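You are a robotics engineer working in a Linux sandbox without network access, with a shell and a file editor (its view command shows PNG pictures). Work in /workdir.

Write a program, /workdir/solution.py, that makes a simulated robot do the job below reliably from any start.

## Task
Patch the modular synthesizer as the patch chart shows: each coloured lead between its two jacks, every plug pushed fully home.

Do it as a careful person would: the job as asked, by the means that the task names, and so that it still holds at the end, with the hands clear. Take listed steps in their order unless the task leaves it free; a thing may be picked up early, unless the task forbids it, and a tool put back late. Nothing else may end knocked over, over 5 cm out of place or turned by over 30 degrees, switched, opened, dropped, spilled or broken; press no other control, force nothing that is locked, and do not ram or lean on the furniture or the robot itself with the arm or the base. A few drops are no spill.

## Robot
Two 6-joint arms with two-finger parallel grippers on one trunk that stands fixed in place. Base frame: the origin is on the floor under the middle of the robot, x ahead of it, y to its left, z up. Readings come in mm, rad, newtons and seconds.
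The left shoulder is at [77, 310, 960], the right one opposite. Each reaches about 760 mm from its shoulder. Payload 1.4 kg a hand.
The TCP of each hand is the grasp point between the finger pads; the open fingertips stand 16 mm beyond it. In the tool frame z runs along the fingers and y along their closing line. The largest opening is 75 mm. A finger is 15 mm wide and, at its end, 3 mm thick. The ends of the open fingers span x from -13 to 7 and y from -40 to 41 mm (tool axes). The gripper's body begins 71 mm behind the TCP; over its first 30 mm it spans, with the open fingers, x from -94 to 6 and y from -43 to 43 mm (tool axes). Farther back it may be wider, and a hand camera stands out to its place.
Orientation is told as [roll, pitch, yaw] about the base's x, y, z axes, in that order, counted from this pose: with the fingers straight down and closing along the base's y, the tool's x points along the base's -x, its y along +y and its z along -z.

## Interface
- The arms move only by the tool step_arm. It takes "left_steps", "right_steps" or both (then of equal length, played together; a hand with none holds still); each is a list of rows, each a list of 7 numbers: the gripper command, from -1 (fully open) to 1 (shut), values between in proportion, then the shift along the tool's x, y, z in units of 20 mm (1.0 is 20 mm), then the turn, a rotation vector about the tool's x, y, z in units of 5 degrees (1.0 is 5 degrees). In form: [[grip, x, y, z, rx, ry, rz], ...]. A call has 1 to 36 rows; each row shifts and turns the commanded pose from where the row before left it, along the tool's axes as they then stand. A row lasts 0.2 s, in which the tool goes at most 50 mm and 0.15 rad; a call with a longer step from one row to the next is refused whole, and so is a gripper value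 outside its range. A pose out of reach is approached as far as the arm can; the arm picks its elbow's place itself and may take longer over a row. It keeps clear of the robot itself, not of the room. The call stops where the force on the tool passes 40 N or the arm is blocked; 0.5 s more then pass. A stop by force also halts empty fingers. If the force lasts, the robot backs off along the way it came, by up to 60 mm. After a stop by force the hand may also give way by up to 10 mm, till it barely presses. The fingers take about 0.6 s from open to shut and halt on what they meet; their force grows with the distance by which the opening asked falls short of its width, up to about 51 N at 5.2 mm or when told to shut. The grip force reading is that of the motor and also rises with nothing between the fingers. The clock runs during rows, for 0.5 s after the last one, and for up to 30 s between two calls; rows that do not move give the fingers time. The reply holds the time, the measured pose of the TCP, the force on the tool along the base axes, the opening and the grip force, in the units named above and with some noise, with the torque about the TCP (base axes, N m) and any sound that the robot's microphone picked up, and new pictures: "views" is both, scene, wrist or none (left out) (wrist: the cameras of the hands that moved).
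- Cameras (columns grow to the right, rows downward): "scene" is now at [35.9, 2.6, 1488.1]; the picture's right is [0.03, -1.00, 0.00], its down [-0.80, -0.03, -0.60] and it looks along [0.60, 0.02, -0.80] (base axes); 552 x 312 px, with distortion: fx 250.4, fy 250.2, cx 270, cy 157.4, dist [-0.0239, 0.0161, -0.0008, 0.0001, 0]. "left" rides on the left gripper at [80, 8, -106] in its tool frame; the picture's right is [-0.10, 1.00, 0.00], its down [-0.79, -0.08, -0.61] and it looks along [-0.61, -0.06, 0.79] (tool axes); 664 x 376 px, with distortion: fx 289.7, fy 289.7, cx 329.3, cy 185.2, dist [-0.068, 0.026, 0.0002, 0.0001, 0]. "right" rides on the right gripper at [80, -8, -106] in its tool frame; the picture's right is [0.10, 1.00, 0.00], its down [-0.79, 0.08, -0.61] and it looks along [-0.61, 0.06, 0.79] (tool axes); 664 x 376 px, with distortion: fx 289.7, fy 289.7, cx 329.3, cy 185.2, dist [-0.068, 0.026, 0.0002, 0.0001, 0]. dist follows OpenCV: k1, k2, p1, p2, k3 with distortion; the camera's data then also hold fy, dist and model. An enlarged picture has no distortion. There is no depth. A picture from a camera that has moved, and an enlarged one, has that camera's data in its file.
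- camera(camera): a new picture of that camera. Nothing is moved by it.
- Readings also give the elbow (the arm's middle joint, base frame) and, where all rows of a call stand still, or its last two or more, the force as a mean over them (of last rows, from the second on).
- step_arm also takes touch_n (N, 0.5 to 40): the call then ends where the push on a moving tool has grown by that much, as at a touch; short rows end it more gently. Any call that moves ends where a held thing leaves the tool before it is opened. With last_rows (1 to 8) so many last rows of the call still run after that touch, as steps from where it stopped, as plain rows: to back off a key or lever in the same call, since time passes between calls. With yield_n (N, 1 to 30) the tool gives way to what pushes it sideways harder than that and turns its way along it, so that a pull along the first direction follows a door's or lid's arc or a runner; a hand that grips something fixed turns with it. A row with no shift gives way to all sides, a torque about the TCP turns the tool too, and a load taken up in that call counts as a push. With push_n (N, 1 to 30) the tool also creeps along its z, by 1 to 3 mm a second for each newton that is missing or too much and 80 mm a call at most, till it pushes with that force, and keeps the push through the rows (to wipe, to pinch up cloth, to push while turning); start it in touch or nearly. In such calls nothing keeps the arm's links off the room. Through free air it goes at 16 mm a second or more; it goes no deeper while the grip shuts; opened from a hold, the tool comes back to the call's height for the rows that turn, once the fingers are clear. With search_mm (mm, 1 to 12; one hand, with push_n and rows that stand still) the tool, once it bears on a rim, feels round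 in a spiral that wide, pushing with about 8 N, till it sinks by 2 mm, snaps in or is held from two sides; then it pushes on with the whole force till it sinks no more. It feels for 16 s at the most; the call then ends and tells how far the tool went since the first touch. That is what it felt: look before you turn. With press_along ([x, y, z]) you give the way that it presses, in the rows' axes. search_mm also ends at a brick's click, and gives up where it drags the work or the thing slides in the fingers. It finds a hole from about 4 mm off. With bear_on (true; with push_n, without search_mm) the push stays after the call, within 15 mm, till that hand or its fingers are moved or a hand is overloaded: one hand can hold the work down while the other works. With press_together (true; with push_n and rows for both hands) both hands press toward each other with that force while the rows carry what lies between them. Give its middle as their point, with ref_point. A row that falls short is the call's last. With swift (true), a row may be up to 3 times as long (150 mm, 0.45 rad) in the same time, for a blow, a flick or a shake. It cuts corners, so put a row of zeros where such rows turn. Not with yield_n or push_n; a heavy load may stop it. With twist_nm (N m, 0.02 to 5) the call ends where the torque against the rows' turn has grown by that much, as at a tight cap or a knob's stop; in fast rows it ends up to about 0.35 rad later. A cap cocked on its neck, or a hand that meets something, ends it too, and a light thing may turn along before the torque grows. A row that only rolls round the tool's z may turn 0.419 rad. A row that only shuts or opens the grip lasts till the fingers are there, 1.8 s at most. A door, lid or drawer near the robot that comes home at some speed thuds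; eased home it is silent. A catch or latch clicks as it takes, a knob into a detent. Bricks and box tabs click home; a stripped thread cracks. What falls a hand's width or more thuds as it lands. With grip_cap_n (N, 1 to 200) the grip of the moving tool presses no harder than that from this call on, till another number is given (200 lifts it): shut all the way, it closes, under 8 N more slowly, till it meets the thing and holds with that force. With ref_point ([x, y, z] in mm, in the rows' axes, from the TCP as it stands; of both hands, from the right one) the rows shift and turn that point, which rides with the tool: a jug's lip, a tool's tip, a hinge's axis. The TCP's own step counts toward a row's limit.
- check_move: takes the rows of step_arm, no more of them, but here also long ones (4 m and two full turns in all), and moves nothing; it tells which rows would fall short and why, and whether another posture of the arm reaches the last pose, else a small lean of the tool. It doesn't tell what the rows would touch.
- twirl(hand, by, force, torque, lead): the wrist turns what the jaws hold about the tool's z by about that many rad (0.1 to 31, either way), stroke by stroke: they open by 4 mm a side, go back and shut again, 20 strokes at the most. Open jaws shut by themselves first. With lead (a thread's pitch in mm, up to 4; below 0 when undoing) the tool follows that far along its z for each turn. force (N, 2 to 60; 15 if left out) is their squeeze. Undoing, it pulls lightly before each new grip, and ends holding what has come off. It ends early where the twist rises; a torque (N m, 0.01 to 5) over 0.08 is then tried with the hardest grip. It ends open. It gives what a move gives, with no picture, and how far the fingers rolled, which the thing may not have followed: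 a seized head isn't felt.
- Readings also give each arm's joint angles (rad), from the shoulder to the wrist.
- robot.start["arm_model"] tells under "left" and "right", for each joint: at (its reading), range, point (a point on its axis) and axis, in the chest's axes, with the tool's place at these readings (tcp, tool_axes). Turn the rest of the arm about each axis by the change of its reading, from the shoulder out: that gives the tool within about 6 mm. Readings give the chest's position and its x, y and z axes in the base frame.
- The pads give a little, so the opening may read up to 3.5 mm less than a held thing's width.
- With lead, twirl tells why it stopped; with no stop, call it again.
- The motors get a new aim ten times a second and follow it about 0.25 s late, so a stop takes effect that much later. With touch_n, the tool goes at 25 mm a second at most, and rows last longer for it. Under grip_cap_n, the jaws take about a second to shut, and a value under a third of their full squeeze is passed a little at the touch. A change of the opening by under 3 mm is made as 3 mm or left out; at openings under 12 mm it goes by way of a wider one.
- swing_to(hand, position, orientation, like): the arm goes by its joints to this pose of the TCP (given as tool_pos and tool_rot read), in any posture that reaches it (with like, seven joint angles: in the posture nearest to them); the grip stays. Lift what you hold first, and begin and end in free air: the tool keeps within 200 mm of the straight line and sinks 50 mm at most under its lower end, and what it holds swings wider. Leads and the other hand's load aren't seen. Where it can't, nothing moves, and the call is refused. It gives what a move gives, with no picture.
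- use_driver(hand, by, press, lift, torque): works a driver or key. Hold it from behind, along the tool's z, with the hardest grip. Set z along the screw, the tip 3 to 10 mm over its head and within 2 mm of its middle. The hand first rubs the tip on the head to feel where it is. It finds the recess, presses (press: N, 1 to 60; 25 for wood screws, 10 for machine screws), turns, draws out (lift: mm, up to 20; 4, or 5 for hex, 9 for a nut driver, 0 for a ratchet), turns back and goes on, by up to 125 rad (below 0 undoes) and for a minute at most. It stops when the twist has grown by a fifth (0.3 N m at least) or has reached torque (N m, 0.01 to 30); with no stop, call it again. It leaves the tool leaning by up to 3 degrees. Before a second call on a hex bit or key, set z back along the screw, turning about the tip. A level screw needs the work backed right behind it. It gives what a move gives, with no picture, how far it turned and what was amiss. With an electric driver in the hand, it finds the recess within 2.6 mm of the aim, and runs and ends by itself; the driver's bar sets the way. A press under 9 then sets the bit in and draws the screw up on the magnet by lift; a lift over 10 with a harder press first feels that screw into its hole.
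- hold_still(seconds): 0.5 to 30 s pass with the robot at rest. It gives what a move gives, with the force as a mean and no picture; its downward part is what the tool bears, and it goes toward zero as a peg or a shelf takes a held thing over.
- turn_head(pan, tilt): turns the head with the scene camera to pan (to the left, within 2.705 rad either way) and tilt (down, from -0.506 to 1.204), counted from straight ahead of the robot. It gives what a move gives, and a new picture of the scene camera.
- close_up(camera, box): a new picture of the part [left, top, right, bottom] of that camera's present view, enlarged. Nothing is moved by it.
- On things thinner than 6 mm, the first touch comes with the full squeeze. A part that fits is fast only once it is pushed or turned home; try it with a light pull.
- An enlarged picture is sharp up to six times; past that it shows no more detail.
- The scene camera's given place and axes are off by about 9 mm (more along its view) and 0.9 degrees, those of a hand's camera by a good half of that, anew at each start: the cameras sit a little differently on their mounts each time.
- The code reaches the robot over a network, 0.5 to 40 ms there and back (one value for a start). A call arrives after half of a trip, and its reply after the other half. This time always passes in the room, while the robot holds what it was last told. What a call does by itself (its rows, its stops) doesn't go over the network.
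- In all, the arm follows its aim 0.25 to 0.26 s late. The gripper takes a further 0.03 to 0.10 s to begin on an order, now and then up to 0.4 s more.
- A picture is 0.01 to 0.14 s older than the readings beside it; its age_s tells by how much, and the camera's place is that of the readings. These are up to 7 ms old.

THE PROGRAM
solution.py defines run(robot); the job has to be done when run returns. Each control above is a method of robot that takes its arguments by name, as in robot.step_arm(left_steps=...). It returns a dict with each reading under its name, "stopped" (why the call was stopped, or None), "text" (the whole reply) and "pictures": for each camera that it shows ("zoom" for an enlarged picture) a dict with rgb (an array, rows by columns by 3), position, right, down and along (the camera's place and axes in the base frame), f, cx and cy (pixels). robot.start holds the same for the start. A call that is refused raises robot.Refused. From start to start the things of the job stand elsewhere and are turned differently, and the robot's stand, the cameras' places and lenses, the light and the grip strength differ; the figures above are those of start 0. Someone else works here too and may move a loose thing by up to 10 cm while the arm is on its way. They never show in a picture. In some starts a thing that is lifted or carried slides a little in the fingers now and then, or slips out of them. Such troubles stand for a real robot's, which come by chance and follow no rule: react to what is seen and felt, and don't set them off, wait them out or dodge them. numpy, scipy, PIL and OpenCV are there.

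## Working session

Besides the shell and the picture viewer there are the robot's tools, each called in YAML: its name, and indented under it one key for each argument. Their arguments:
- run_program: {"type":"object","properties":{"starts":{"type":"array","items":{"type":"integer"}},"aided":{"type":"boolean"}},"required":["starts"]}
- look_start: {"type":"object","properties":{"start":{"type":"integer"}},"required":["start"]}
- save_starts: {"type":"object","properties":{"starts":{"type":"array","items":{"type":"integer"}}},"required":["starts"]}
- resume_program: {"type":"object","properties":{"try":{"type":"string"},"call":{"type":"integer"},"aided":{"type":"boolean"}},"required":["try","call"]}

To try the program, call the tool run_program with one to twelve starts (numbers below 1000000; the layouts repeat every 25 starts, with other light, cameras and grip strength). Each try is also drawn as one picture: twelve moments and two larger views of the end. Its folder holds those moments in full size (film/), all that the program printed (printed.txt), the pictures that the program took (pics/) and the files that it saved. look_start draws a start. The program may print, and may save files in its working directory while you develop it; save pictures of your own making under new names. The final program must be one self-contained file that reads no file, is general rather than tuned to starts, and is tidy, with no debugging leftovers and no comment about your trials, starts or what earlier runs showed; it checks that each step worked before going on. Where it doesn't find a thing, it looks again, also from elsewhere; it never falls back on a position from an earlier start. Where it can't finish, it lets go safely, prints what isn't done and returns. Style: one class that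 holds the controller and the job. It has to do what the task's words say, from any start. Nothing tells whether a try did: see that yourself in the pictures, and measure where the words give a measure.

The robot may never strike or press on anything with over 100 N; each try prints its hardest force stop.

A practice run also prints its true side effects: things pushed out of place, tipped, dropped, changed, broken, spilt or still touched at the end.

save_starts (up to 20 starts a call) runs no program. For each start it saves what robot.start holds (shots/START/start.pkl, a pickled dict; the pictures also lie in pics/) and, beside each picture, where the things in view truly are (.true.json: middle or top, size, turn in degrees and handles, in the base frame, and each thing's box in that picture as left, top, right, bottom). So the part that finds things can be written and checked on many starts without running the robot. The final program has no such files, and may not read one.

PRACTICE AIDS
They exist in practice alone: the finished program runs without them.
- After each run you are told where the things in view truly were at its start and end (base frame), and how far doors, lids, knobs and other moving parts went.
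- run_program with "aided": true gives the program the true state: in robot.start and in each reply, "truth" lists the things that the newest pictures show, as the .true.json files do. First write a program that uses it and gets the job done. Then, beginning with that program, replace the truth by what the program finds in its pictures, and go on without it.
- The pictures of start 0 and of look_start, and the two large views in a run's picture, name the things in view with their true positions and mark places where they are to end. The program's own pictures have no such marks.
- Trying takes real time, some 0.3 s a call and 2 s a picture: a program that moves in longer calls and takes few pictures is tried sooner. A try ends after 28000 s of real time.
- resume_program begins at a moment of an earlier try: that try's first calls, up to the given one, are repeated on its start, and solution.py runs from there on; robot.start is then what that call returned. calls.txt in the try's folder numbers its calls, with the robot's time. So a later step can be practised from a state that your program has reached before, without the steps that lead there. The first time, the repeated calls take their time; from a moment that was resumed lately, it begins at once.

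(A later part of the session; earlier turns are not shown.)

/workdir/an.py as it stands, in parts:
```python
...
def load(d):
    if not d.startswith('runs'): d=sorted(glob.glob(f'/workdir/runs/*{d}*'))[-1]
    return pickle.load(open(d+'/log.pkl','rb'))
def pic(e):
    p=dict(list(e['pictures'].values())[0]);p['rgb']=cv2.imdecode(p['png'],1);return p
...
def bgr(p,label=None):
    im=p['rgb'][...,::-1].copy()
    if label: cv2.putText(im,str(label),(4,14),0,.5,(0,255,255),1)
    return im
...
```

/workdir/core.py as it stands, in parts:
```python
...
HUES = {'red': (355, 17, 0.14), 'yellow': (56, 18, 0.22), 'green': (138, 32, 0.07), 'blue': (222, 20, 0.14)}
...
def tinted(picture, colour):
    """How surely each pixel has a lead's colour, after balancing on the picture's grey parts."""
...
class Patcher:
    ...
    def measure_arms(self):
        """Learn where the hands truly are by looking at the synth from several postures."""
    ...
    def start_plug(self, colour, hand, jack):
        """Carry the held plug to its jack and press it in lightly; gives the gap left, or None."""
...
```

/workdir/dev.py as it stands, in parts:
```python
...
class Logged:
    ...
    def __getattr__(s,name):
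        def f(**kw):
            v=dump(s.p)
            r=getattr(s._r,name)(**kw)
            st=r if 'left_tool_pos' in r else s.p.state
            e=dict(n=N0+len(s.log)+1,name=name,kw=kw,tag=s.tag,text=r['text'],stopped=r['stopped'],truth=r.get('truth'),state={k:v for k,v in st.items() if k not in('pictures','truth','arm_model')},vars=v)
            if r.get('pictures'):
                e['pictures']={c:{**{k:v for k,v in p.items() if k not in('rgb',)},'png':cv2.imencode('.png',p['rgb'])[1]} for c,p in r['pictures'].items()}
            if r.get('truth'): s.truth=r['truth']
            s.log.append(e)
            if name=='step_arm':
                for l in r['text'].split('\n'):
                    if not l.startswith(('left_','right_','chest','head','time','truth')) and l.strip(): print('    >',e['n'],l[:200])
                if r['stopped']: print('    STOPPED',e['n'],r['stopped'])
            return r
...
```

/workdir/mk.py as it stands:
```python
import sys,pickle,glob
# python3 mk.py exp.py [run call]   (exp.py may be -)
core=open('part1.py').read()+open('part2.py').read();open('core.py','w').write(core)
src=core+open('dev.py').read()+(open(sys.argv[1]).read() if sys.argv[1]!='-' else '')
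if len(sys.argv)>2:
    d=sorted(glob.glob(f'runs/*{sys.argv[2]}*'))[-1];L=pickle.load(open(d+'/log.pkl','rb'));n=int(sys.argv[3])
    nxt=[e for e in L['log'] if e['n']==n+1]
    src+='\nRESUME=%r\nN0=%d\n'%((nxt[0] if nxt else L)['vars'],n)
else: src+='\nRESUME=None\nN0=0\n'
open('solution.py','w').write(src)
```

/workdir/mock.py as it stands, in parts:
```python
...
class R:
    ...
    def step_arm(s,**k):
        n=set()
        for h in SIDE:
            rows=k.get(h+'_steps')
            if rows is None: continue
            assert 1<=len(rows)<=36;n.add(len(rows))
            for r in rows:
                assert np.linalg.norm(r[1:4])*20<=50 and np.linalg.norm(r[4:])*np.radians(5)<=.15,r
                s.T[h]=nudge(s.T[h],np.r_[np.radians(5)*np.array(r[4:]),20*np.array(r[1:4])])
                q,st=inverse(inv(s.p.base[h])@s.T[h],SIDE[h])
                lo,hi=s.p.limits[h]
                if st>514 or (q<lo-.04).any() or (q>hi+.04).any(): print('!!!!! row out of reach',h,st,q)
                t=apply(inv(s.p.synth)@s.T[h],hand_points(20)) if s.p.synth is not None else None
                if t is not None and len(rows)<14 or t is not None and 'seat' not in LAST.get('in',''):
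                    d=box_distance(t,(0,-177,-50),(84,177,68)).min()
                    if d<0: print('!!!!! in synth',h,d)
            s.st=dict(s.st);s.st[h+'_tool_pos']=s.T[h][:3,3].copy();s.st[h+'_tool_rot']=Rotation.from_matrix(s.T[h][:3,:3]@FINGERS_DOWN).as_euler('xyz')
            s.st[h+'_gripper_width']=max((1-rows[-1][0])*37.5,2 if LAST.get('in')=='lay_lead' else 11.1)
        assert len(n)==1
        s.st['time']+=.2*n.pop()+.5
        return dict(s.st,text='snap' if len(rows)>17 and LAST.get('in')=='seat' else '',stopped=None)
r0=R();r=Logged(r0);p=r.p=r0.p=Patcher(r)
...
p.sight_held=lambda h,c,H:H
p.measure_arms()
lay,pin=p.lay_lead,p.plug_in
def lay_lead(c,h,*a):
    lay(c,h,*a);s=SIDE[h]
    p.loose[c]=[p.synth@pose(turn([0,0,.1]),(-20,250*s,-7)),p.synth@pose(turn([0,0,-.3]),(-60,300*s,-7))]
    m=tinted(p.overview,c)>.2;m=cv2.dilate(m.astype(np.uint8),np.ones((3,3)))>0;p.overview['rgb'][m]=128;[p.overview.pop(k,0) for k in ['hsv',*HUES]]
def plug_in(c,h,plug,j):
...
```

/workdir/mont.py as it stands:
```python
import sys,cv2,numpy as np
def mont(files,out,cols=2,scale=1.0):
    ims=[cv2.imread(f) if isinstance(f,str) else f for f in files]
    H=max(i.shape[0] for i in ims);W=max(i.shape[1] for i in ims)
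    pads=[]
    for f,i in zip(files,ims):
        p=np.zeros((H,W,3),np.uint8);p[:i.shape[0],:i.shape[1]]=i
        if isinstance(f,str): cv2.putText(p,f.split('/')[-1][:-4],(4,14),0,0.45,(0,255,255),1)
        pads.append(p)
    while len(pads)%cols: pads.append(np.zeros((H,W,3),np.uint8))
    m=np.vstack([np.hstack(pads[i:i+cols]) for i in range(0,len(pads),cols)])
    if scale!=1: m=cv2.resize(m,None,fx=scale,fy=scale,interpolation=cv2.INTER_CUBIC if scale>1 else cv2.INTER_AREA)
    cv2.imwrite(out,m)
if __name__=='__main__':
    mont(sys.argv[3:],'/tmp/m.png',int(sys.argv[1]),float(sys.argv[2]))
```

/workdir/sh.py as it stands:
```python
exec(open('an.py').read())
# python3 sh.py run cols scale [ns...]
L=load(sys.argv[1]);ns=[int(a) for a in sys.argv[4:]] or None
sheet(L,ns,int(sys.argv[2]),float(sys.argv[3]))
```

```bash
cd /workdir && sed -i 's/if st>514 or/if st>515.5 or/; s/if t is not None and len(rows)<14 or t is not None and .seat. not in LAST.get(.in.,..):/if t is not None and not (len(rows)>8 and LAST.get("in") in("seat","start_plug") and s.p.robot.tag=="play"):/' mock.py && python3 - <<'E'
s=open('/workdir/mock.py').read()
s=s.replace("p.measure_arms()\n","p.measure_arms()\nsp=p.start_plug\ndef start_plug(*a):\n    p.AIM_OFFSETS=[(0,0)];sp(*a);return 6.\np.start_plug=start_plug\n")
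open('/workdir/mock.py','w').write(s)
E
python3 mock.py 007_start21 2>&1 | head -70;  for s in 21 6; do python3 mock.py 007_start$s 2>&1 | grep -E '!!!|Error|^\{' | cut -c1-150| uniq -c | head -20; done
```

```text
[6 t13] ARMS True {'red': [0, 5], 'yellow': [1, 2], 'green': [4, 7], 'blue': [6, 8]} [ 454.69 -107.75  765.09] [array([0., 0., 0., 0., 0., 0.]), array([0., 0., 0., 0., 0., 0.])]
[7 t16] LAY_LEAD green right [213.0, -157.0, -2.0, 30.0, 36.0] 42 [276.0, -158.0, 18.0, -0.0, 180.0] False
[9 t20]    ease r tip[ 213.1 -156.9   12.1] lag[0. 0. 0.] w42.00000000000001 miss[0. 0. 0.]
[10 t21]    ease r tip[ 213.1 -156.9   -6.9] lag[0. 0. 0.] w42.00000000000001 miss[0. 0. 0.]
[11 t21]    jaws 0 r tip[ 213.1 -156.9   -6.9] lag[0. 0. 0.] w2
[14 t30]    jaws 22 r tip[ -65.  -255.    -6.8] lag[-0.  0. -0.] w22.0
[14 t30]  -> None
[15 t32] TAKE_PLUG green right [-19.0, -250.0, 9.0, 7.0, 180.0]
[17 t35]    ease r tip[ -36.9 -251.7    7. ] lag[0. 0. 0.] w24.0 miss[-0.  0.  0.]
[18 t36]    ease r tip[ -36.9 -251.7   -9. ] lag[0. 0. 0.] w24.0 miss[ 0. -0. -0.]
[19 t37]    jaws 0 r tip[ -36.9 -251.7   -9. ] lag[0. 0. 0.] w11.1
[19 t37]  -> True
[19 t37] START_PLUG green right 7
[21 t41]    ease r tip[-42.  -82.5  28. ] lag[ 0. -0.  0.] w11.1 miss[-0. -0.  0.]
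[22 t42]    ease r tip[-38.  -82.5  28. ] lag[ 0. -0. -0.] w11.1 miss[-0. -0. -0.]
[23 t43]    ease r tip[-34.5 -82.5  28. ] lag[ 0. -0.  0.] w11.1 miss[ 0.  0. -0.]
[24 t43]    ease r tip[-32.  -82.5  28. ] lag[0. 0. 0.] w11.1 miss[ 0. -0.  0.]
[25 t44]    ease r tip[-28.5 -82.5  28. ] lag[ 0. -0. -0.] w11.1 miss[0. 0. 0.]
[27 t48]  -> None
[28 t48]    jaws 24 r tip[-44.5 -82.5  28. ] lag[ 0. -0.  0.] w24.0
[29 t49] SEAT right 7 6.0
    > 30 snap
[31 t54]    ease r tip[-19.  -82.5  43. ] lag[ 0. -0.  0.] w24.0 miss[ 0. -0.  0.] | l tip[ 24.  -22.5  78. ] lag[ 0.  0. -0.] w11.1 miss[ 0. -0.  0.]
!!!!! in synth left -4.889087296525858
!!!!! in synth left -4.889087296525858
[32 t55]    ease r tip[-19.  -82.5  29. ] lag[0. 0. 0.] w24.0 miss[ 0. -0. -0.] | l tip[ 24.  -22.5  67. ] lag[0. 0. 0.] w11.1 miss[ 0.  0. -0.]
[33 t56]    jaws 0 r tip[-19.  -82.5  29. ] lag[0. 0. 0.] w11.1
    > 37 snap
[38 t72]    jaws 24 r tip[-19.  -82.5  29. ] lag[ 0. -0.  0.] w24.0
[38 t72]  -> None
[39 t76] TAKE_PLUG green right [-59.0, -300.0, 9.0, -16.0, 180.0]
[41 t79]    ease r tip[ -76.2 -295.     7. ] lag[0. 0. 0.] w24.0 miss[ 0. -0.  0.]
[42 t79]    ease r tip[ -76.2 -295.    -9. ] lag[-0.  0.  0.] w24.0 miss[ 0. -0.  0.]
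[43 t80]    jaws 0 r tip[ -76.2 -295.    -9. ] lag[-0.  0.  0.] w11.1
[43 t80]  -> True
[43 t80] START_PLUG green right 4
[45 t85]    ease r tip[-42.   16.5  28. ] lag[0. 0. 0.] w11.1 miss[0. 0. 0.]
[46 t86]    ease r tip[-38.   16.5  28. ] lag[ 0. -0.  0.] w11.1 miss[0. 0. 0.]
[47 t87]    ease r tip[-34.5  16.5  28. ] lag[ 0. -0.  0.] w11.1 miss[0. 0. 0.]
[48 t87]    ease r tip[-32.   16.5  28. ] lag[ 0. -0.  0.] w11.1 miss[0. 0. 0.]
[49 t88]    ease r tip[-28.5  16.5  28. ] lag[ 0. -0.  0.] w11.1 miss[0. 0. 0.]
[51 t91]  -> None
[52 t92]    jaws 24 r tip[-44.5  16.5  28. ] lag[ 0. -0.  0.] w24.0
[53 t93] SEAT right 4 6.0
[55 t97]    ease r tip[-19.   16.5  43. ] lag[ 0. -0.  0.] w24.0 miss[ 0.  0. -0.] | l tip[24.  76.5 78. ] lag[0. 0. 0.] w11.1 miss[ 0. -0.  0.]
!!!!! in synth left -4.889087296526107
!!!!! in synth left -4.889087296526107
[56 t98]    ease r tip[-19.   16.5  29. ] lag[ 0. -0.  0.] w24.0 miss[0. 0. 0.] | l tip[24.  76.5 67. ] lag[0. 0. 0.] w11.1 miss[-0.  0.  0.]
[57 t99]    jaws 0 r tip[-19.   16.5  29. ] lag[ 0. -0.  0.] w11.1
    > 58 snap
[59 t104]    jaws 24 r tip[-19.   16.5  29. ] lag[-0.  0.  0.] w24.0
[59 t104]  -> None
[60 t107] LAY_LEAD yellow left [211.0, 156.0, -2.0, -30.0, 45.0] 32 [275.0, 157.0, 18.0, -0.0, 180.0] False
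Traceback (most recent call last):
  File "/workdir/mock.py", line 56, in <module>
    p.patch();print(p.gaps,p.snapped,p.state['time'],len(r.log))
    ~~~~~~~^^
  File "<string>", line 1102, in patch
  File "<string>", line 1165, in g
  File "<string>", line 1087, in next_step
  File "/workdir/mock.py", line 49, in lay_lead
    lay(c,h,*a);s=SIDE[h]
    ~~~^^^^^^^^
  File "<string>", line 1165, in g
  File "<string>", line 932, in lay_lead
  File "<string>", line 927, in hover
  File "<string>", line 602, in move
  File "<string>", line 1165, in g
  File "<string>", line 583, in play
  File "<string>", line 565, in call
      2 !!!!! in synth left -4.889087296525858
```

```bash
cd /workdir && sed -i "s/text='snap' if len(rows)>17 and/text='snap' if len(k.get('left_steps',[]))>17 and/" mock.py; for s in 21 6; do python3 mock.py 007_start$s 2>&1 | grep -E '!!!|Error|^\{|SEAT|LAY' | cut -c1-150| uniq -c | head -40; done
```

```text
      1 [7 t16] LAY_LEAD green right [213.0, -157.0, -2.0, 30.0, 36.0] 42 [276.0, -158.0, 18.0, -0.0, 180.0] False
      1 [29 t49] SEAT right 7 6.0
      2 !!!!! in synth left -4.889087296525858
      1 [53 t93] SEAT right 4 6.0
      2 !!!!! in synth left -4.889087296526107
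      1 [60 t107] LAY_LEAD yellow left [211.0, 156.0, -2.0, -30.0, 45.0] 32 [275.0, 157.0, 18.0, -0.0, 180.0] False
      1 [82 t143] SEAT left 1 6.0
      2 !!!!! in synth right -4.889087296525986
      1 [103 t174] SEAT left 2 6.0
      2 !!!!! in synth right -4.889087296526114
      1 [110 t189] LAY_LEAD blue right [222.0, -66.0, -2.0, 54.0, 45.0] 54 [277.0, -68.0, 18.0, -0.0, 180.0] False
      1 [132 t223] SEAT right 8 6.0
      2 !!!!! in synth left -4.8890872965261
      1 [153 t256] SEAT right 6 6.0
      1 !!!!! in synth left -4.8890872965261
      1 [160 t271] LAY_LEAD red right [223.0, 24.0, -1.0, 54.0, 48.0] 54 [277.0, 22.0, 18.0, -0.0, 180.0] False
      1 [182 t306] SEAT right 5 6.0
      2 !!!!! in synth left -4.889087296525858
      1 [203 t342] SEAT left 0 0
      2 !!!!! in synth right -4.8890872965257515
      1 {7: 0, 4: 0, 1: 0, 2: 0, 8: 0, 6: 0, 5: 0, 0: 0} {0, 1, 2, 4, 5, 6, 7, 8} 356.59999999999934 210
      1 [7 t15] LAY_LEAD yellow left [211.0, 156.0, -2.0, -30.0, 36.0] 42 [274.0, 157.0, 18.0, -0.0, 180.0] False
      1 [29 t48] SEAT left 1 6.0
      2 !!!!! in synth right -4.889087296525972
      1 [53 t92] SEAT left 2 6.0
      2 !!!!! in synth right -4.889087296525844
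      1 [60 t107] LAY_LEAD green right [213.0, -156.0, -2.0, 30.0, 39.0] 32 [276.0, -157.0, 18.0, -0.0, 180.0] False
      1 [82 t142] SEAT right 7 6.0
      2 !!!!! in synth left -4.889087296525986
      1 [103 t175] SEAT right 4 6.0
      2 !!!!! in synth left -4.889087296525993
      1 [110 t190] LAY_LEAD red left [201.0, 66.0, -2.0, -60.0, 42.0] 54 [275.0, 67.0, 18.0, -0.0, 180.0] False
      1 [132 t223] SEAT left 0 6.0
      2 !!!!! in synth right -4.889087296526071
      1 [153 t256] SEAT left 5 6.0
      1 !!!!! in synth right -4.889087296526071
      1 [160 t271] LAY_LEAD blue right [201.0, -66.0, -1.0, 54.0, 48.0] 54 [276.0, -67.0, 18.0, -0.0, 180.0] False
      1 [182 t306] SEAT right 8 6.0
      1 !!!!! in synth left -4.889087296525787
      1 [203 t338] SEAT right 6 6.0
      2 !!!!! in synth left -4.889087296525901
      1 {1: 0, 2: 0, 7: 0, 4: 0, 0: 0, 5: 0, 8: 0, 6: 0} {0, 1, 2, 4, 5, 6, 7, 8} 352.5999999999993 210
```

```bash
cd /workdir && cat > e1.py <<'E'
def STOP(p): return p.state['time']>125
E
python3 mk.py e1.py
```

```text
(no output)
```

run_program:
  starts: [21,6,0,10]
  aided: true

```text
start 21: the program ran to its end; ended at 5 s after 7 calls; force stops 0; side effects: none; picture: runs/016_start21/film.png
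truly, at the start (base frame, mm): red patch lead middle [625.0, -75.0, 752.0]; patch plug middle [710.0, -53.0, 755.0], turned -90.0 degrees; patch plug middle [710.0, -97.0, 755.0], turned -90.0 degrees; yellow patch lead middle [625.0, 15.0, 752.0]; patch plug middle [710.0, 37.0, 755.0], turned -90.0 degrees; patch plug middle [710.0, -7.0, 755.0], turned -90.0 degrees; green patch lead middle [625.0, -255.0, 752.0]; patch plug middle [710.0, -233.0, 755.0], turned -90.0 degrees; patch plug middle [710.0, -277.0, 755.0], turned -90.0 degrees; blue patch lead middle [625.0, -165.0, 752.0]; patch plug middle [710.0, -143.0, 755.0], turned -90.0 degrees; patch plug middle [710.0, -187.0, 755.0], turned -90.0 degrees; modular synthesizer middle [492.0, -120.0, 791.0], turned -90.0 degrees; synthesizer work board middle [535.0, -120.0, 744.0], turned -90.0 degrees
truly, at the end (base frame, mm): red patch lead middle [625.0, -75.0, 752.0]; patch plug middle [710.0, -53.0, 755.0], turned -90.0 degrees; patch plug middle [710.0, -97.0, 755.0], turned -90.0 degrees; yellow patch lead middle [625.0, 15.0, 752.0]; patch plug middle [710.0, 37.0, 755.0], turned -90.0 degrees; patch plug middle [710.0, -7.0, 755.0], turned -90.0 degrees; green patch lead middle [625.0, -255.0, 752.0]; patch plug middle [710.0, -233.0, 755.0], turned -90.0 degrees; patch plug middle [710.0, -277.0, 755.0], turned -90.0 degrees; blue patch lead middle [625.0, -165.0, 752.0]; patch plug middle [710.0, -143.0, 755.0], turned -90.0 degrees; patch plug middle [710.0, -187.0, 755.0], turned -90.0 degrees; modular synthesizer middle [492.0, -120.0, 791.0], turned -90.0 degrees
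    > 1 left joints allow a turn about the tool's z of: [1.571, -2.793]
    > 1 right joints allow a turn about the tool's z of: [2.793, -1.571]
Not done: the patch chart could not be read

start 6: the program ran to its end; ended at 4 s after 7 calls; force stops 0; side effects: none; picture: runs/016_start6/film.png
truly, at the start (base frame, mm): red patch lead middle [625.0, 125.0, 752.0]; patch plug middle [710.0, 147.0, 755.0], turned -90.0 degrees; patch plug middle [710.0, 103.0, 755.0], turned -90.0 degrees; yellow patch lead middle [625.0, 215.0, 752.0]; patch plug middle [710.0, 237.0, 755.0], turned -90.0 degrees; patch plug middle [710.0, 193.0, 755.0], turned -90.0 degrees; green patch lead middle [625.0, -55.0, 752.0]; patch plug middle [710.0, -33.0, 755.0], turned -90.0 degrees; patch plug middle [710.0, -77.0, 755.0], turned -90.0 degrees; blue patch lead middle [625.0, 35.0, 752.0]; patch plug middle [710.0, 57.0, 755.0], turned -90.0 degrees; patch plug middle [710.0, 13.0, 755.0], turned -90.0 degrees; modular synthesizer middle [492.0, 80.0, 791.0], turned -90.0 degrees; synthesizer work board middle [535.0, 80.0, 744.0], turned -90.0 degrees
truly, at the end (base frame, mm): red patch lead middle [625.0, 125.0, 752.0]; patch plug middle [710.0, 147.0, 755.0], turned -90.0 degrees; patch plug middle [710.0, 103.0, 755.0], turned -90.0 degrees; yellow patch lead middle [625.0, 215.0, 752.0]; patch plug middle [710.0, 237.0, 755.0], turned -90.0 degrees; patch plug middle [710.0, 193.0, 755.0], turned -90.0 degrees; green patch lead middle [625.0, -55.0, 752.0]; patch plug middle [710.0, -33.0, 755.0], turned -90.0 degrees; patch plug middle [710.0, -77.0, 755.0], turned -90.0 degrees; blue patch lead middle [625.0, 35.0, 752.0]; patch plug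 middle [710.0, 57.0, 755.0], turned -90.0 degrees; patch plug middle [710.0, 13.0, 755.0], turned -90.0 degrees; modular synthesizer middle [492.0, 80.0, 791.0], turned -90.0 degrees
    > 1 left joints allow a turn about the tool's z of: [1.571, -2.793]
    > 1 right joints allow a turn about the tool's z of: [2.793, -1.571]
Not done: the patch chart could not be read

start 0: the program ran to its end; ended at 5 s after 7 calls; force stops 0; side effects: none; picture: runs/016_start0/film.png
truly, at the start (base frame, mm): red patch lead middle [625.0, 25.0, 752.0]; patch plug middle [710.0, 47.0, 755.0], turned -90.0 degrees; patch plug middle [710.0, 3.0, 755.0], turned -90.0 degrees; yellow patch lead middle [625.0, 115.0, 752.0]; patch plug middle [710.0, 137.0, 755.0], turned -90.0 degrees; patch plug middle [710.0, 93.0, 755.0], turned -90.0 degrees; green patch lead middle [625.0, -155.0, 752.0]; patch plug middle [710.0, -133.0, 755.0], turned -90.0 degrees; patch plug middle [710.0, -177.0, 755.0], turned -90.0 degrees; blue patch lead middle [625.0, -65.0, 752.0]; patch plug middle [710.0, -43.0, 755.0], turned -90.0 degrees; patch plug middle [710.0, -87.0, 755.0], turned -90.0 degrees; modular synthesizer middle [492.0, -20.0, 791.0], turned -90.0 degrees; synthesizer work board middle [535.0, -20.0, 744.0], turned -90.0 degrees
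truly, at the end (base frame, mm): red patch lead middle [625.0, 25.0, 752.0]; patch plug middle [710.0, 47.0, 755.0], turned -90.0 degrees; patch plug middle [710.0, 3.0, 755.0], turned -90.0 degrees; yellow patch lead middle [625.0, 115.0, 752.0]; patch plug middle [710.0, 137.0, 755.0], turned -90.0 degrees; patch plug middle [710.0, 93.0, 755.0], turned -90.0 degrees; green patch lead middle [625.0, -155.0, 752.0]; patch plug middle [710.0, -133.0, 755.0], turned -90.0 degrees; patch plug middle [710.0, -177.0, 755.0], turned -90.0 degrees; blue patch lead middle [625.0, -65.0, 752.0]; patch plug middle [710.0, -43.0, 755.0], turned -90.0 degrees; patch plug middle [710.0, -87.0, 755.0], turned -90.0 degrees
    > 1 left joints allow a turn about the tool's z of: [1.571, -2.793]
    > 1 right joints allow a turn about the tool's z of: [2.793, -1.571]
Not done: the patch chart could not be read

start 10: the program ran to its end; ended at 126 s after 96 calls; force stops 0; side effects: none; picture: runs/016_start10/film.png
truly, at the start (base frame, mm): red patch lead middle [625.0, 75.0, 752.0]; patch plug middle [710.0, 97.0, 755.0], turned -90.0 degrees; patch plug middle [710.0, 53.0, 755.0], turned -90.0 degrees; yellow patch lead middle [625.0, 165.0, 752.0]; patch plug middle [710.0, 187.0, 755.0], turned -90.0 degrees; patch plug middle [710.0, 143.0, 755.0], turned -90.0 degrees; green patch lead middle [625.0, -105.0, 752.0]; patch plug middle [710.0, -83.0, 755.0], turned -90.0 degrees; patch plug middle [710.0, -127.0, 755.0], turned -90.0 degrees; blue patch lead middle [625.0, -15.0, 752.0]; patch plug middle [710.0, 7.0, 755.0], turned -90.0 degrees; patch plug middle [710.0, -37.0, 755.0], turned -90.0 degrees; modular synthesizer middle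 [492.0, 30.0, 791.0], turned -90.0 degrees; synthesizer work board middle [535.0, 30.0, 744.0], turned -90.0 degrees
truly, at the end (base frame, mm): red patch lead middle [625.0, 75.0, 752.0]; patch plug middle [710.0, 97.0, 755.0], turned -90.0 degrees; patch plug middle [710.0, 53.0, 755.0], turned -90.0 degrees; yellow patch lead middle [625.0, 165.0, 752.0]; patch plug middle [710.0, 187.0, 755.0], turned -90.0 degrees; patch plug middle [710.0, 143.0, 755.0], turned -90.0 degrees; green patch lead middle [348.0, -209.0, 743.0]; patch plug middle [432.0, -213.0, 746.0], turned -107.0 degrees; patch plug middle [431.0, -228.0, 746.0], turned -90.0 degrees; blue patch lead middle [625.0, -15.0, 752.0]; patch plug middle [710.0, 7.0, 755.0], turned -90.0 degrees; patch plug middle [710.0, -37.0, 755.0], turned -90.0 degrees
lag[ 7.6  4.5 18.8] w21.8
[75 t99]  -> None
    > 76 right joints allow a turn about the tool's z of: [2.793, -1.571]
[78 t102] SURVEY True synth [0.02 0.01] 0.0 true (array([451.,  30.]), np.float64(0.0))
[78 t102] LAY_LEAD green right [-66.0, -227.0, -12.0, -18.0, 24.0] 32 [-4.0, -245.0, 9.0, -12.0, 180.0] False
    > 79 right joints allow a turn about the tool's z of: [1.396, -2.793]
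[80 t106]   plug [ -17.3 -243.1   -9.1] hd-17 pitch0.0 TRUE [ -19. -243.   -7.] hd-17 tilt90 err [ 1.7 -0.1 -2.1] guess off [-0.5 -2.2 -2.1]
    > 81 right joints allow a turn about the tool's z of: [1.396, -2.793]
[81 t107]    ease r tip[ -66.1 -226.8   -0.1] lag[ 2.6 -1.4  2.6] w32.0 miss[ 0.6 -0.   0.4]
    > 82 right joints allow a turn about the tool's z of: [1.396, -2.793]
[82 t108]    ease r tip[ -65.1 -225.7   -3. ] lag[ 2.8 -0.3 18.3] w31.7 miss[ -0.2  -1.1 -15.6]
    > 83 right joints allow a turn about the tool's z of: [1.396, -2.793]
[83 t110]    jaws 0 r tip[ -58.9 -213.1   -2.5] lag[ 8.7 11.6 18.7] w0.0
    > 84 right joints allow a turn about the tool's z of: [1.396, -2.793]
[84 t111]    jaws 22 r tip[ -61.8 -222.7   -2.6] lag[ 6.   2.7 18.6] w21.8
[84 t111]  -> None
    > 85 right joints allow a turn about the tool's z of: [2.793, -1.571]
[87 t114] SURVEY True synth [0.05 0.01] 0.0 true (array([451.,  30.]), np.float64(0.0))
[87 t114] LAY_LEAD green right [-66.0, -227.0, -12.0, -18.0, 24.0] 32 [-4.0, -245.0, 9.0, -12.0, 180.0] False
    > 88 right joints allow a turn about the tool's z of: [1.396, -2.793]
[89 t118]   plug [ -17.5 -243.2   -8.7] hd-17 pitch0.3 TRUE [ -19. -243.   -7.] hd-17 tilt90 err [ 1.5 -0.2 -1.7] guess off [-0.7 -2.3 -1.8]
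    > 90 right joints allow a turn about the tool's z of: [1.396, -2.793]
[90 t119]    ease r tip[ -64.8 -226.4   -0.1] lag[ 1.7 -1.3  2.5] w32.0 miss[-0.8 -0.6  0.9]
    > 91 right joints allow a turn about the tool's z of: [1.396, -2.793]
[91 t120]    ease r tip[ -63.7 -225.9   -2.7] lag[ 3.6 -0.3 17.9] w31.7 miss[ -1.9  -1.  -15.4]
    > 92 right joints allow a turn about the tool's z of: [1.396, -2.793]
[92 t122]    jaws 0 r tip[ -58.3 -213.3   -2.5] lag[ 8.6 11.6 18. ] w0.0
    > 93 right joints allow a turn about the tool's z of: [1.396, -2.793]
[93 t123]    jaws 22 r tip[ -60.6 -221.6   -2.8] lag[ 6.5  3.8 17.8] w21.8
[93 t123]  -> None
    > 94 right joints allow a turn about the tool's z of: [2.793, -1.571]
[96 t126] SURVEY True synth [ 0.05 -0.  ] 0.0 true (array([451.,  30.]), np.float64(0.0))
stopped early
```

```bash
cd /workdir && sed -i "s/'time','truth'))/'time','truth','left joints','right joints'))/" dev.py && python3 sh.py 016_start21 2 1 && grep -v 'joints allow' runs/016_start10/printed.txt | head -70
```

```text
[6 t7] fingertips left True
[7 t7] fingertips right True
[9 t9]   synth by left (array([ 13.1,  -3.5, -12.3]), array([ 0.1, -1.3, -2.1]))
[10 t9]   synth by right (array([21.2, 23.5,  6.3]), array([ 2.3, -4.8,  0.5]))
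[12 t12]   synth by left (array([ 4.1, -0.6, -2.6]), array([0.2, 0.1, 0.4]))
[13 t12]   synth by right (array([-0.1,  1.1, -0.3]), array([ 0.3, -0.1, -0.1]))
[15 t14]   synth by left (array([ 0. , -0.3,  2.9]), array([-0.1,  0.1,  0.3]))
[16 t14]   synth by right (array([ 1.3, -2.6, -0.7]), array([-0.2, -0.1, -0.1]))
[18 t16]   synth by left (array([-0.9,  0.6, -1.2]), array([-0.1,  0.7,  0.2]))
[19 t16]   synth by right (array([-2.3,  0.6,  0.8]), array([-0. ,  0.7,  0.1]))
[19 t16] ARMS True {'red': [0, 5], 'yellow': [1, 2], 'green': [4, 7], 'blue': [6, 8]} [437.54  26.81 765.85] [array([-0.38, -0.46,  0.74,  0.82, -0.54,  1.73]), array([-1.13, -0.6 ,  1.2 ,  3.95, -1.33, -0.28])]
[22 t19] SURVEY True synth [ 0.02 -0.02] -0.0 true None
     red [263.4  67.4   2. ] hd0 pitch-0.0
     red [263.5  23.5   2. ] hd0 pitch-0.0
     yellow [262.1 157.2   2. ] hd0 pitch-0.0
     yellow [261.2 113.3   2. ] hd0 pitch-0.0
     green [ 264.  -113.1    2. ] hd0 pitch-0.0
     green [ 260.2 -157.     2. ] hd0 pitch-0.0
     blue [263.7 -22.3   2. ] hd0 pitch-0.0
     blue [263.9 -67.2   2. ] hd0 pitch-0.0
[22 t19] LAY_LEAD green right [210.0, -156.0, -2.0, 30.0, 33.0] 42 [273.0, -157.0, 18.0, -0.0, 180.0] False
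[24 t25]   plug [ 266.6 -152.9   -1.8] hd1 pitch0.6 TRUE [ 260. -157.    2.] hd0 tilt90 err [ 6.6  4.1 -3.8] guess off [ 6.4  4.1 -3.9]
[25 t26]    ease r tip[ 213.  -153.7    5.7] lag[-0.1 -3.6  3.6] w42.2 miss[3.3 1.4 2.6]
[26 t27]    ease r tip[ 220.  -151.6   -2.4] lag[ 3.5 -2.9 11.8] w42.2 miss[-3.6 -0.6 -8.2]
[27 t30]    jaws 0 r tip[ 222.  -148.5   -3.1] lag[ 5.4  0.  10.9] w2.9
[30 t40]    jaws 22 r tip[ -64.  -256.1   -5.4] lag[ 0.9 -1.1  1.6] w21.8
[30 t40]  -> None
[33 t42] SURVEY True synth [ 0. -0.] -0.0 true (array([450.,  30.]), np.float64(0.0))
     green [ -17.  -241.9   -7. ] hd-12 pitch-0.0 TRUE [ -18. -243.   -7.] hd-17 tilt90 err [ 1.   1.1 -0. ]
     green [ -18.9 -258.8   -7. ] hd-6 pitch-0.0 TRUE [ -19. -258.   -7.] hd0 tilt90 err [ 0.1 -0.8 -0. ]
[33 t42] LAY_LEAD green right [-66.0, -228.0, -12.0, -18.0, 24.0] 32 [-4.0, -245.0, 9.0, -12.0, 180.0] False
[35 t46]   plug [ -17.6 -243.    -8.7] hd-17 pitch0.2 TRUE [ -19. -243.   -7.] hd-17 tilt90 err [ 1.4  0.  -1.7] guess off [-0.9 -2.2 -1.8]
[36 t48]    ease r tip[ -64.5 -225.8    1.1] lag[ 1.5 -0.5 -0.6] w31.8 miss[-1.4 -1.2 -0.3]
[37 t49]    ease r tip[ -63.5 -225.2   -2.7] lag[ 3.9  1.3 14.9] w31.5 miss[ -2.3  -1.8 -15.5]
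[38 t50]    jaws 0 r tip[ -57.5 -213.4   -2.5] lag[ 9.5 12.4 15.1] w0.0
[39 t52]    jaws 22 r tip[ -59.9 -221.8   -2.7] lag[ 7.3  4.5 14.8] w21.8
[39 t52]  -> None
[42 t54] SURVEY True synth [0.02 0.  ] -0.0 true (array([451.,  30.]), np.float64(0.0))
[42 t54] LAY_LEAD green right [-66.0, -227.0, -12.0, -18.0, 24.0] 32 [-4.0, -245.0, 9.0, -12.0, 180.0] False
[44 t58]   plug [ -18.1 -242.8   -8.4] hd-17 pitch0.9 TRUE [ -19. -243.   -7.] hd-17 tilt90 err [ 0.9  0.2 -1.4] guess off [-1.3 -1.9 -1.5]
[45 t59]    ease r tip[ -64.8 -227.9    0.2] lag[3.4 0.4 2.2] w32.0 miss[-1.4  1.3  1.2]
[46 t60]    ease r tip[ -64.4 -225.4   -2.7] lag[ 5.1  1.6 17.1] w31.7 miss[ -1.7  -1.1 -14.9]
[47 t62]    jaws 0 r tip[ -58.4 -212.7   -2.3] lag[10.7 13.4 17.4] w0.0
[48 t63]    jaws 22 r tip[ -60.7 -221.7   -2.8] lag[ 8.5  5.  16.9] w21.8
[48 t63]  -> None
[51 t66] SURVEY True synth [ 0.02 -0.01] -0.0 true (array([451.,  30.]), np.float64(0.0))
[51 t66] LAY_LEAD green right [-66.0, -227.0, -12.0, -18.0, 24.0] 32 [-4.0, -245.0, 9.0, -12.0, 180.0] False
[53 t70]   plug [ -17.8 -242.9   -8.4] hd-17 pitch0.6 TRUE [ -19. -243.   -7.] hd-17 tilt90 err [ 1.2  0.1 -1.4] guess off [-1.1 -2.1 -1.5]
[54 t71]    ease r tip[ -65.7 -227.4   -0.1] lag[4.5 0.4 2.7] w32.0 miss[-0.2  0.6  1.4]
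[55 t72]    ease r tip[ -65.  -226.3   -2.7] lag[ 5.4  0.8 17.7] w31.7 miss[ -0.8  -0.4 -15. ]
[56 t74]    jaws 0 r tip[ -59.1 -213.3   -2.3] lag[10.9 13.1 18.1] w0.0
[57 t75]    jaws 22 r tip[ -61.7 -222.1   -2.8] lag[ 8.5  4.8 17.5] w21.8
[57 t75]  -> None
[60 t78] SURVEY True synth [ 0.01 -0.01] -0.0 true (array([451.,  30.]), np.float64(0.0))
[60 t78] LAY_LEAD green right [-66.0, -227.0, -12.0, -18.0, 24.0] 32 [-4.0, -245.0, 9.0, -12.0, 180.0] False
[62 t82]   plug [ -17.  -242.8   -9.4] hd-17 pitch-0.2 TRUE [ -19. -243.   -7.] hd-17 tilt90 err [ 2.   0.2 -2.4] guess off [-0.3 -2.  -2.3]
[63 t83]    ease r tip[ -63.4 -227.4    1.3] lag[ 2.  -1.2  3.4] w32.0 miss[-1.8  0.8 -1.3]
[64 t84]    ease r tip[ -62.6 -225.7   -2.9] lag[ 4.5 -0.4 19.5] w31.7 miss[ -2.4  -0.9 -16.1]
[65 t86]    jaws 0 r tip[ -56.6 -212.9   -2.6] lag[10.2 11.6 19.7] w0.0
[66 t87]    jaws 22 r tip[ -59.1 -222.1   -2.8] lag[ 7.7  3.2 19.5] w21.8
[66 t87]  -> None
[69 t90] SURVEY True synth [0.03 0.01] 0.0 true (array([451.,  30.]), np.float64(0.0))
[69 t90] LAY_LEAD green right [-66.0, -227.0, -12.0, -18.0, 24.0] 32 [-4.0, -245.0, 9.0, -12.0, 180.0] False
[71 t94]   plug [ -17.7 -244.3   -8.4] hd-17 pitch0.7 TRUE [ -19. -243.   -7.] hd-17 tilt90 err [ 1.3 -1.3 -1.4] guess off [-0.9 -3.5 -1.5]
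[72 t95]    ease r tip[ -67.8 -228.9   -0.6] lag[ 4.8 -0.4  4. ] w31.8 miss[2.  0.8 1.9]
[73 t96]    ease r tip[ -66.9 -227.3   -2.9] lag[ 3.6  0.3 18.8] w31.7 miss[  1.2  -0.7 -14.8]
[74 t98]    jaws 0 r tip[ -60.7 -213.9   -2.6] lag[ 9.5 12.9 19. ] w0.0
[75 t99]    jaws 22 r tip[ -62.8 -222.9   -2.9] lag[ 7.6  4.5 18.8] w21.8
[75 t99]  -> None
[78 t102] SURVEY True synth [0.02 0.01] 0.0 true (array([451.,  30.]), np.float64(0.0))
```

View /tmp/m.png

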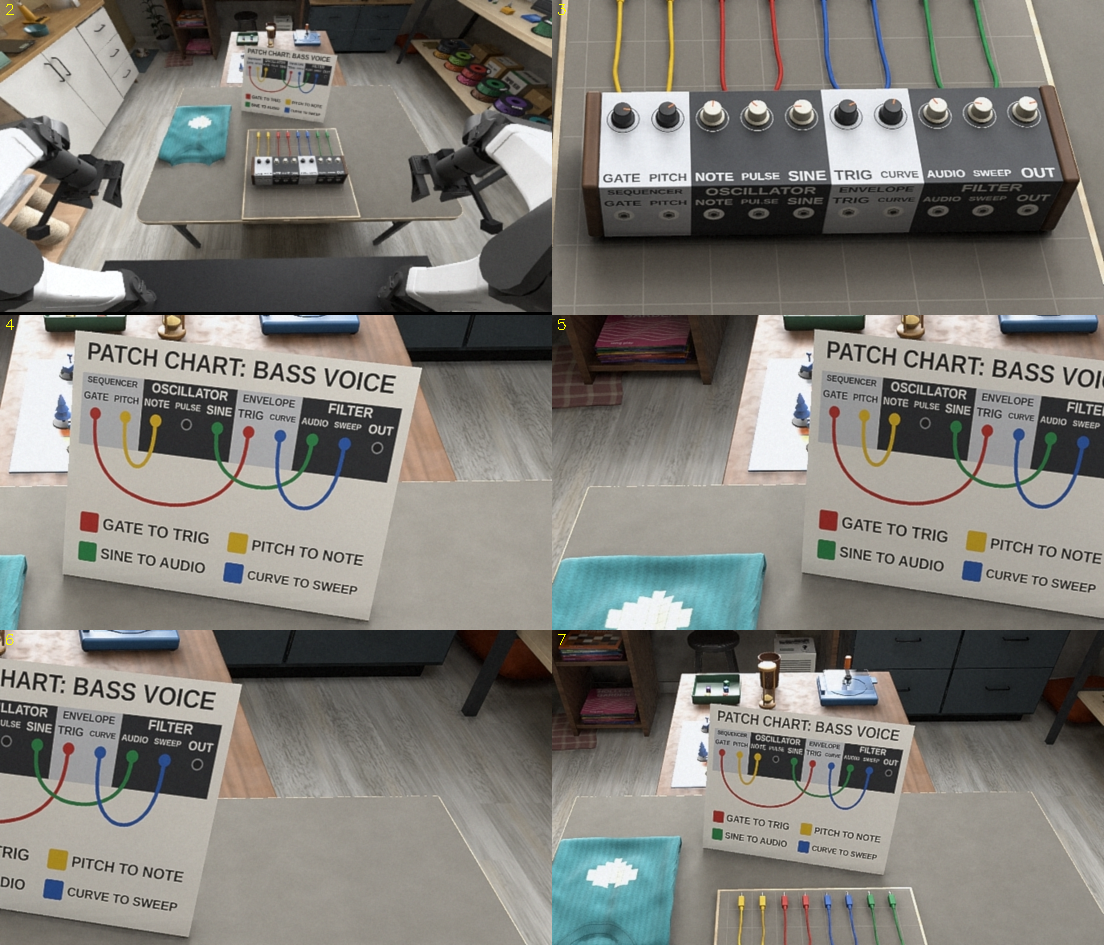

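```bash
cd /workdir && cat > /tmp/c.py <<'E'
exec(open('/workdir/an.py').read())
ims=[]
for d in ('016_start21','016_start6','016_start0','016_start10'):
    L=load(d);e=[e for e in L['log'] if e['n']==4][0];picture=pic(e);im=bgr(picture)
    for colour in HUES:
        depth = cv2.distanceTransform((tinted(picture, colour) > 0.5).astype(np.uint8), cv2.DIST_L2, 5)
        depth = cv2.GaussianBlur(depth, (0, 0), 1.2);o=[]
        for _ in range(10):
            _, radius, _, middle = cv2.minMaxLoc(depth)
            if radius > 1.8:
                o.append((middle,round(radius,1)));cv2.circle(depth, middle, int(2 * radius) + 2, 0, -1);cv2.circle(im,middle,8,(255,0,255),1)
        print(d,colour,o)
    ims.append(im)
mont(ims,'/tmp/m2.png',2,1)
E
python3 /tmp/c.py; python3 sh.py 016_start10 2 1 21 22 24 32 33 35
```

```text
016_start21 red [((89, 206), 8.7), ((248, 117), 4.8), ((95, 98), 4.5)]
016_start21 yellow [((237, 228), 8.9), ((155, 105), 5.9), ((125, 102), 4.4), ((171, 6), 3.4), ((154, 118), 2.8), ((152, 129), 2.7), ((150, 136), 2.1)]
016_start21 green [((87, 236), 8.5), ((312, 124), 6.2), ((217, 113), 6.2), ((109, 8), 5.3), ((83, 8), 4.9), ((66, 8), 4.8), ((94, 7), 4.8), ((55, 7), 4.2), ((216, 127), 3.1), ((216, 136), 3.0)]
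016_start21 blue [((233, 258), 8.8), ((319, 8), 8.2), ((350, 9), 7.4), ((344, 129), 6.7), ((63, 98), 5.9), ((270, 11), 5.4), ((283, 11), 5.4), ((296, 11), 5.4), ((280, 121), 5.3), ((341, 146), 3.2)]
016_start6 red [((75, 0), 18.5), ((189, 212), 8.8), ((36, 10), 5.2), ((341, 111), 4.7), ((184, 102), 4.7), ((10, 62), 3.5), ((19, 0), 3.0), ((21, 12), 3.0), ((6, 74), 2.8), ((14, 73), 2.5)]
016_start6 yellow [((341, 222), 9.2), ((247, 105), 5.8), ((215, 104), 4.5), ((278, 0), 4.1), ((246, 125), 3.1), ((245, 134), 2.9)]
016_start6 green [((190, 242), 8.8), ((165, 0), 7.1), ((182, 0), 7.1), ((210, 0), 7.0), ((405, 115), 6.1), ((310, 109), 6.0), ((226, 1), 5.4), ((310, 124), 3.1), ((404, 129), 2.9), ((312, 134), 2.8)]
016_start6 blue [((422, 4), 9.5), ((340, 252), 9.1), ((459, 6), 7.6), ((151, 93), 6.4), ((438, 116), 6.2), ((378, 8), 6.1), ((393, 8), 6.1), ((373, 113), 5.3), ((442, 11), 4.0), ((155, 107), 3.3)]
016_start0 red [((0, 0), 10.1), ((117, 225), 9.3), ((266, 108), 4.9), ((105, 114), 4.8), ((266, 130), 2.0)]
016_start0 yellow [((274, 219), 9.2), ((170, 111), 5.9), ((138, 112), 4.6), ((170, 140), 2.7), ((171, 124), 2.4), ((170, 130), 2.4)]
016_start0 green [((120, 256), 9.0), ((330, 106), 6.0), ((234, 109), 6.0), ((128, 0), 4.1), ((112, 0), 4.1), ((158, 0), 3.5), ((139, 0), 3.4), ((100, 0), 3.2), ((149, 0), 3.2), ((329, 125), 3.0)]
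016_start0 blue [((274, 250), 9.0), ((326, 0), 8.1), ((348, 0), 7.2), ((365, 0), 7.1), ((382, 0), 7.1), ((399, 0), 7.1), ((362, 105), 6.4), ((298, 107), 5.1), ((361, 129), 3.1), ((362, 120), 3.1)]
016_start10 red [((0, 0), 21.1), ((43, 10), 11.7), ((81, 241), 9.1), ((67, 127), 4.9), ((232, 127), 4.8), ((231, 152), 1.9)]
016_start10 yellow [((240, 240), 9.7), ((133, 127), 6.1), ((100, 127), 4.8), ((134, 141), 3.1), ((134, 150), 3.1), ((133, 158), 2.5), ((246, 0), 2.1)]
016_start10 green [((85, 271), 9.0), ((199, 127), 6.4), ((297, 126), 6.3), ((296, 144), 3.1), ((200, 141), 3.1), ((204, 155), 2.8), ((293, 155), 2.8), ((143, 0), 2.1), ((179, 0), 1.9), ((162, 0), 1.9)]
016_start10 blue [((381, 0), 10.1), ((241, 270), 9.2), ((404, 0), 9.1), ((425, 0), 9.1), ((330, 126), 6.4), ((264, 126), 5.4), ((356, 5), 4.4), ((345, 5), 4.0), ((329, 145), 3.4), ((329, 154), 3.1)]
```

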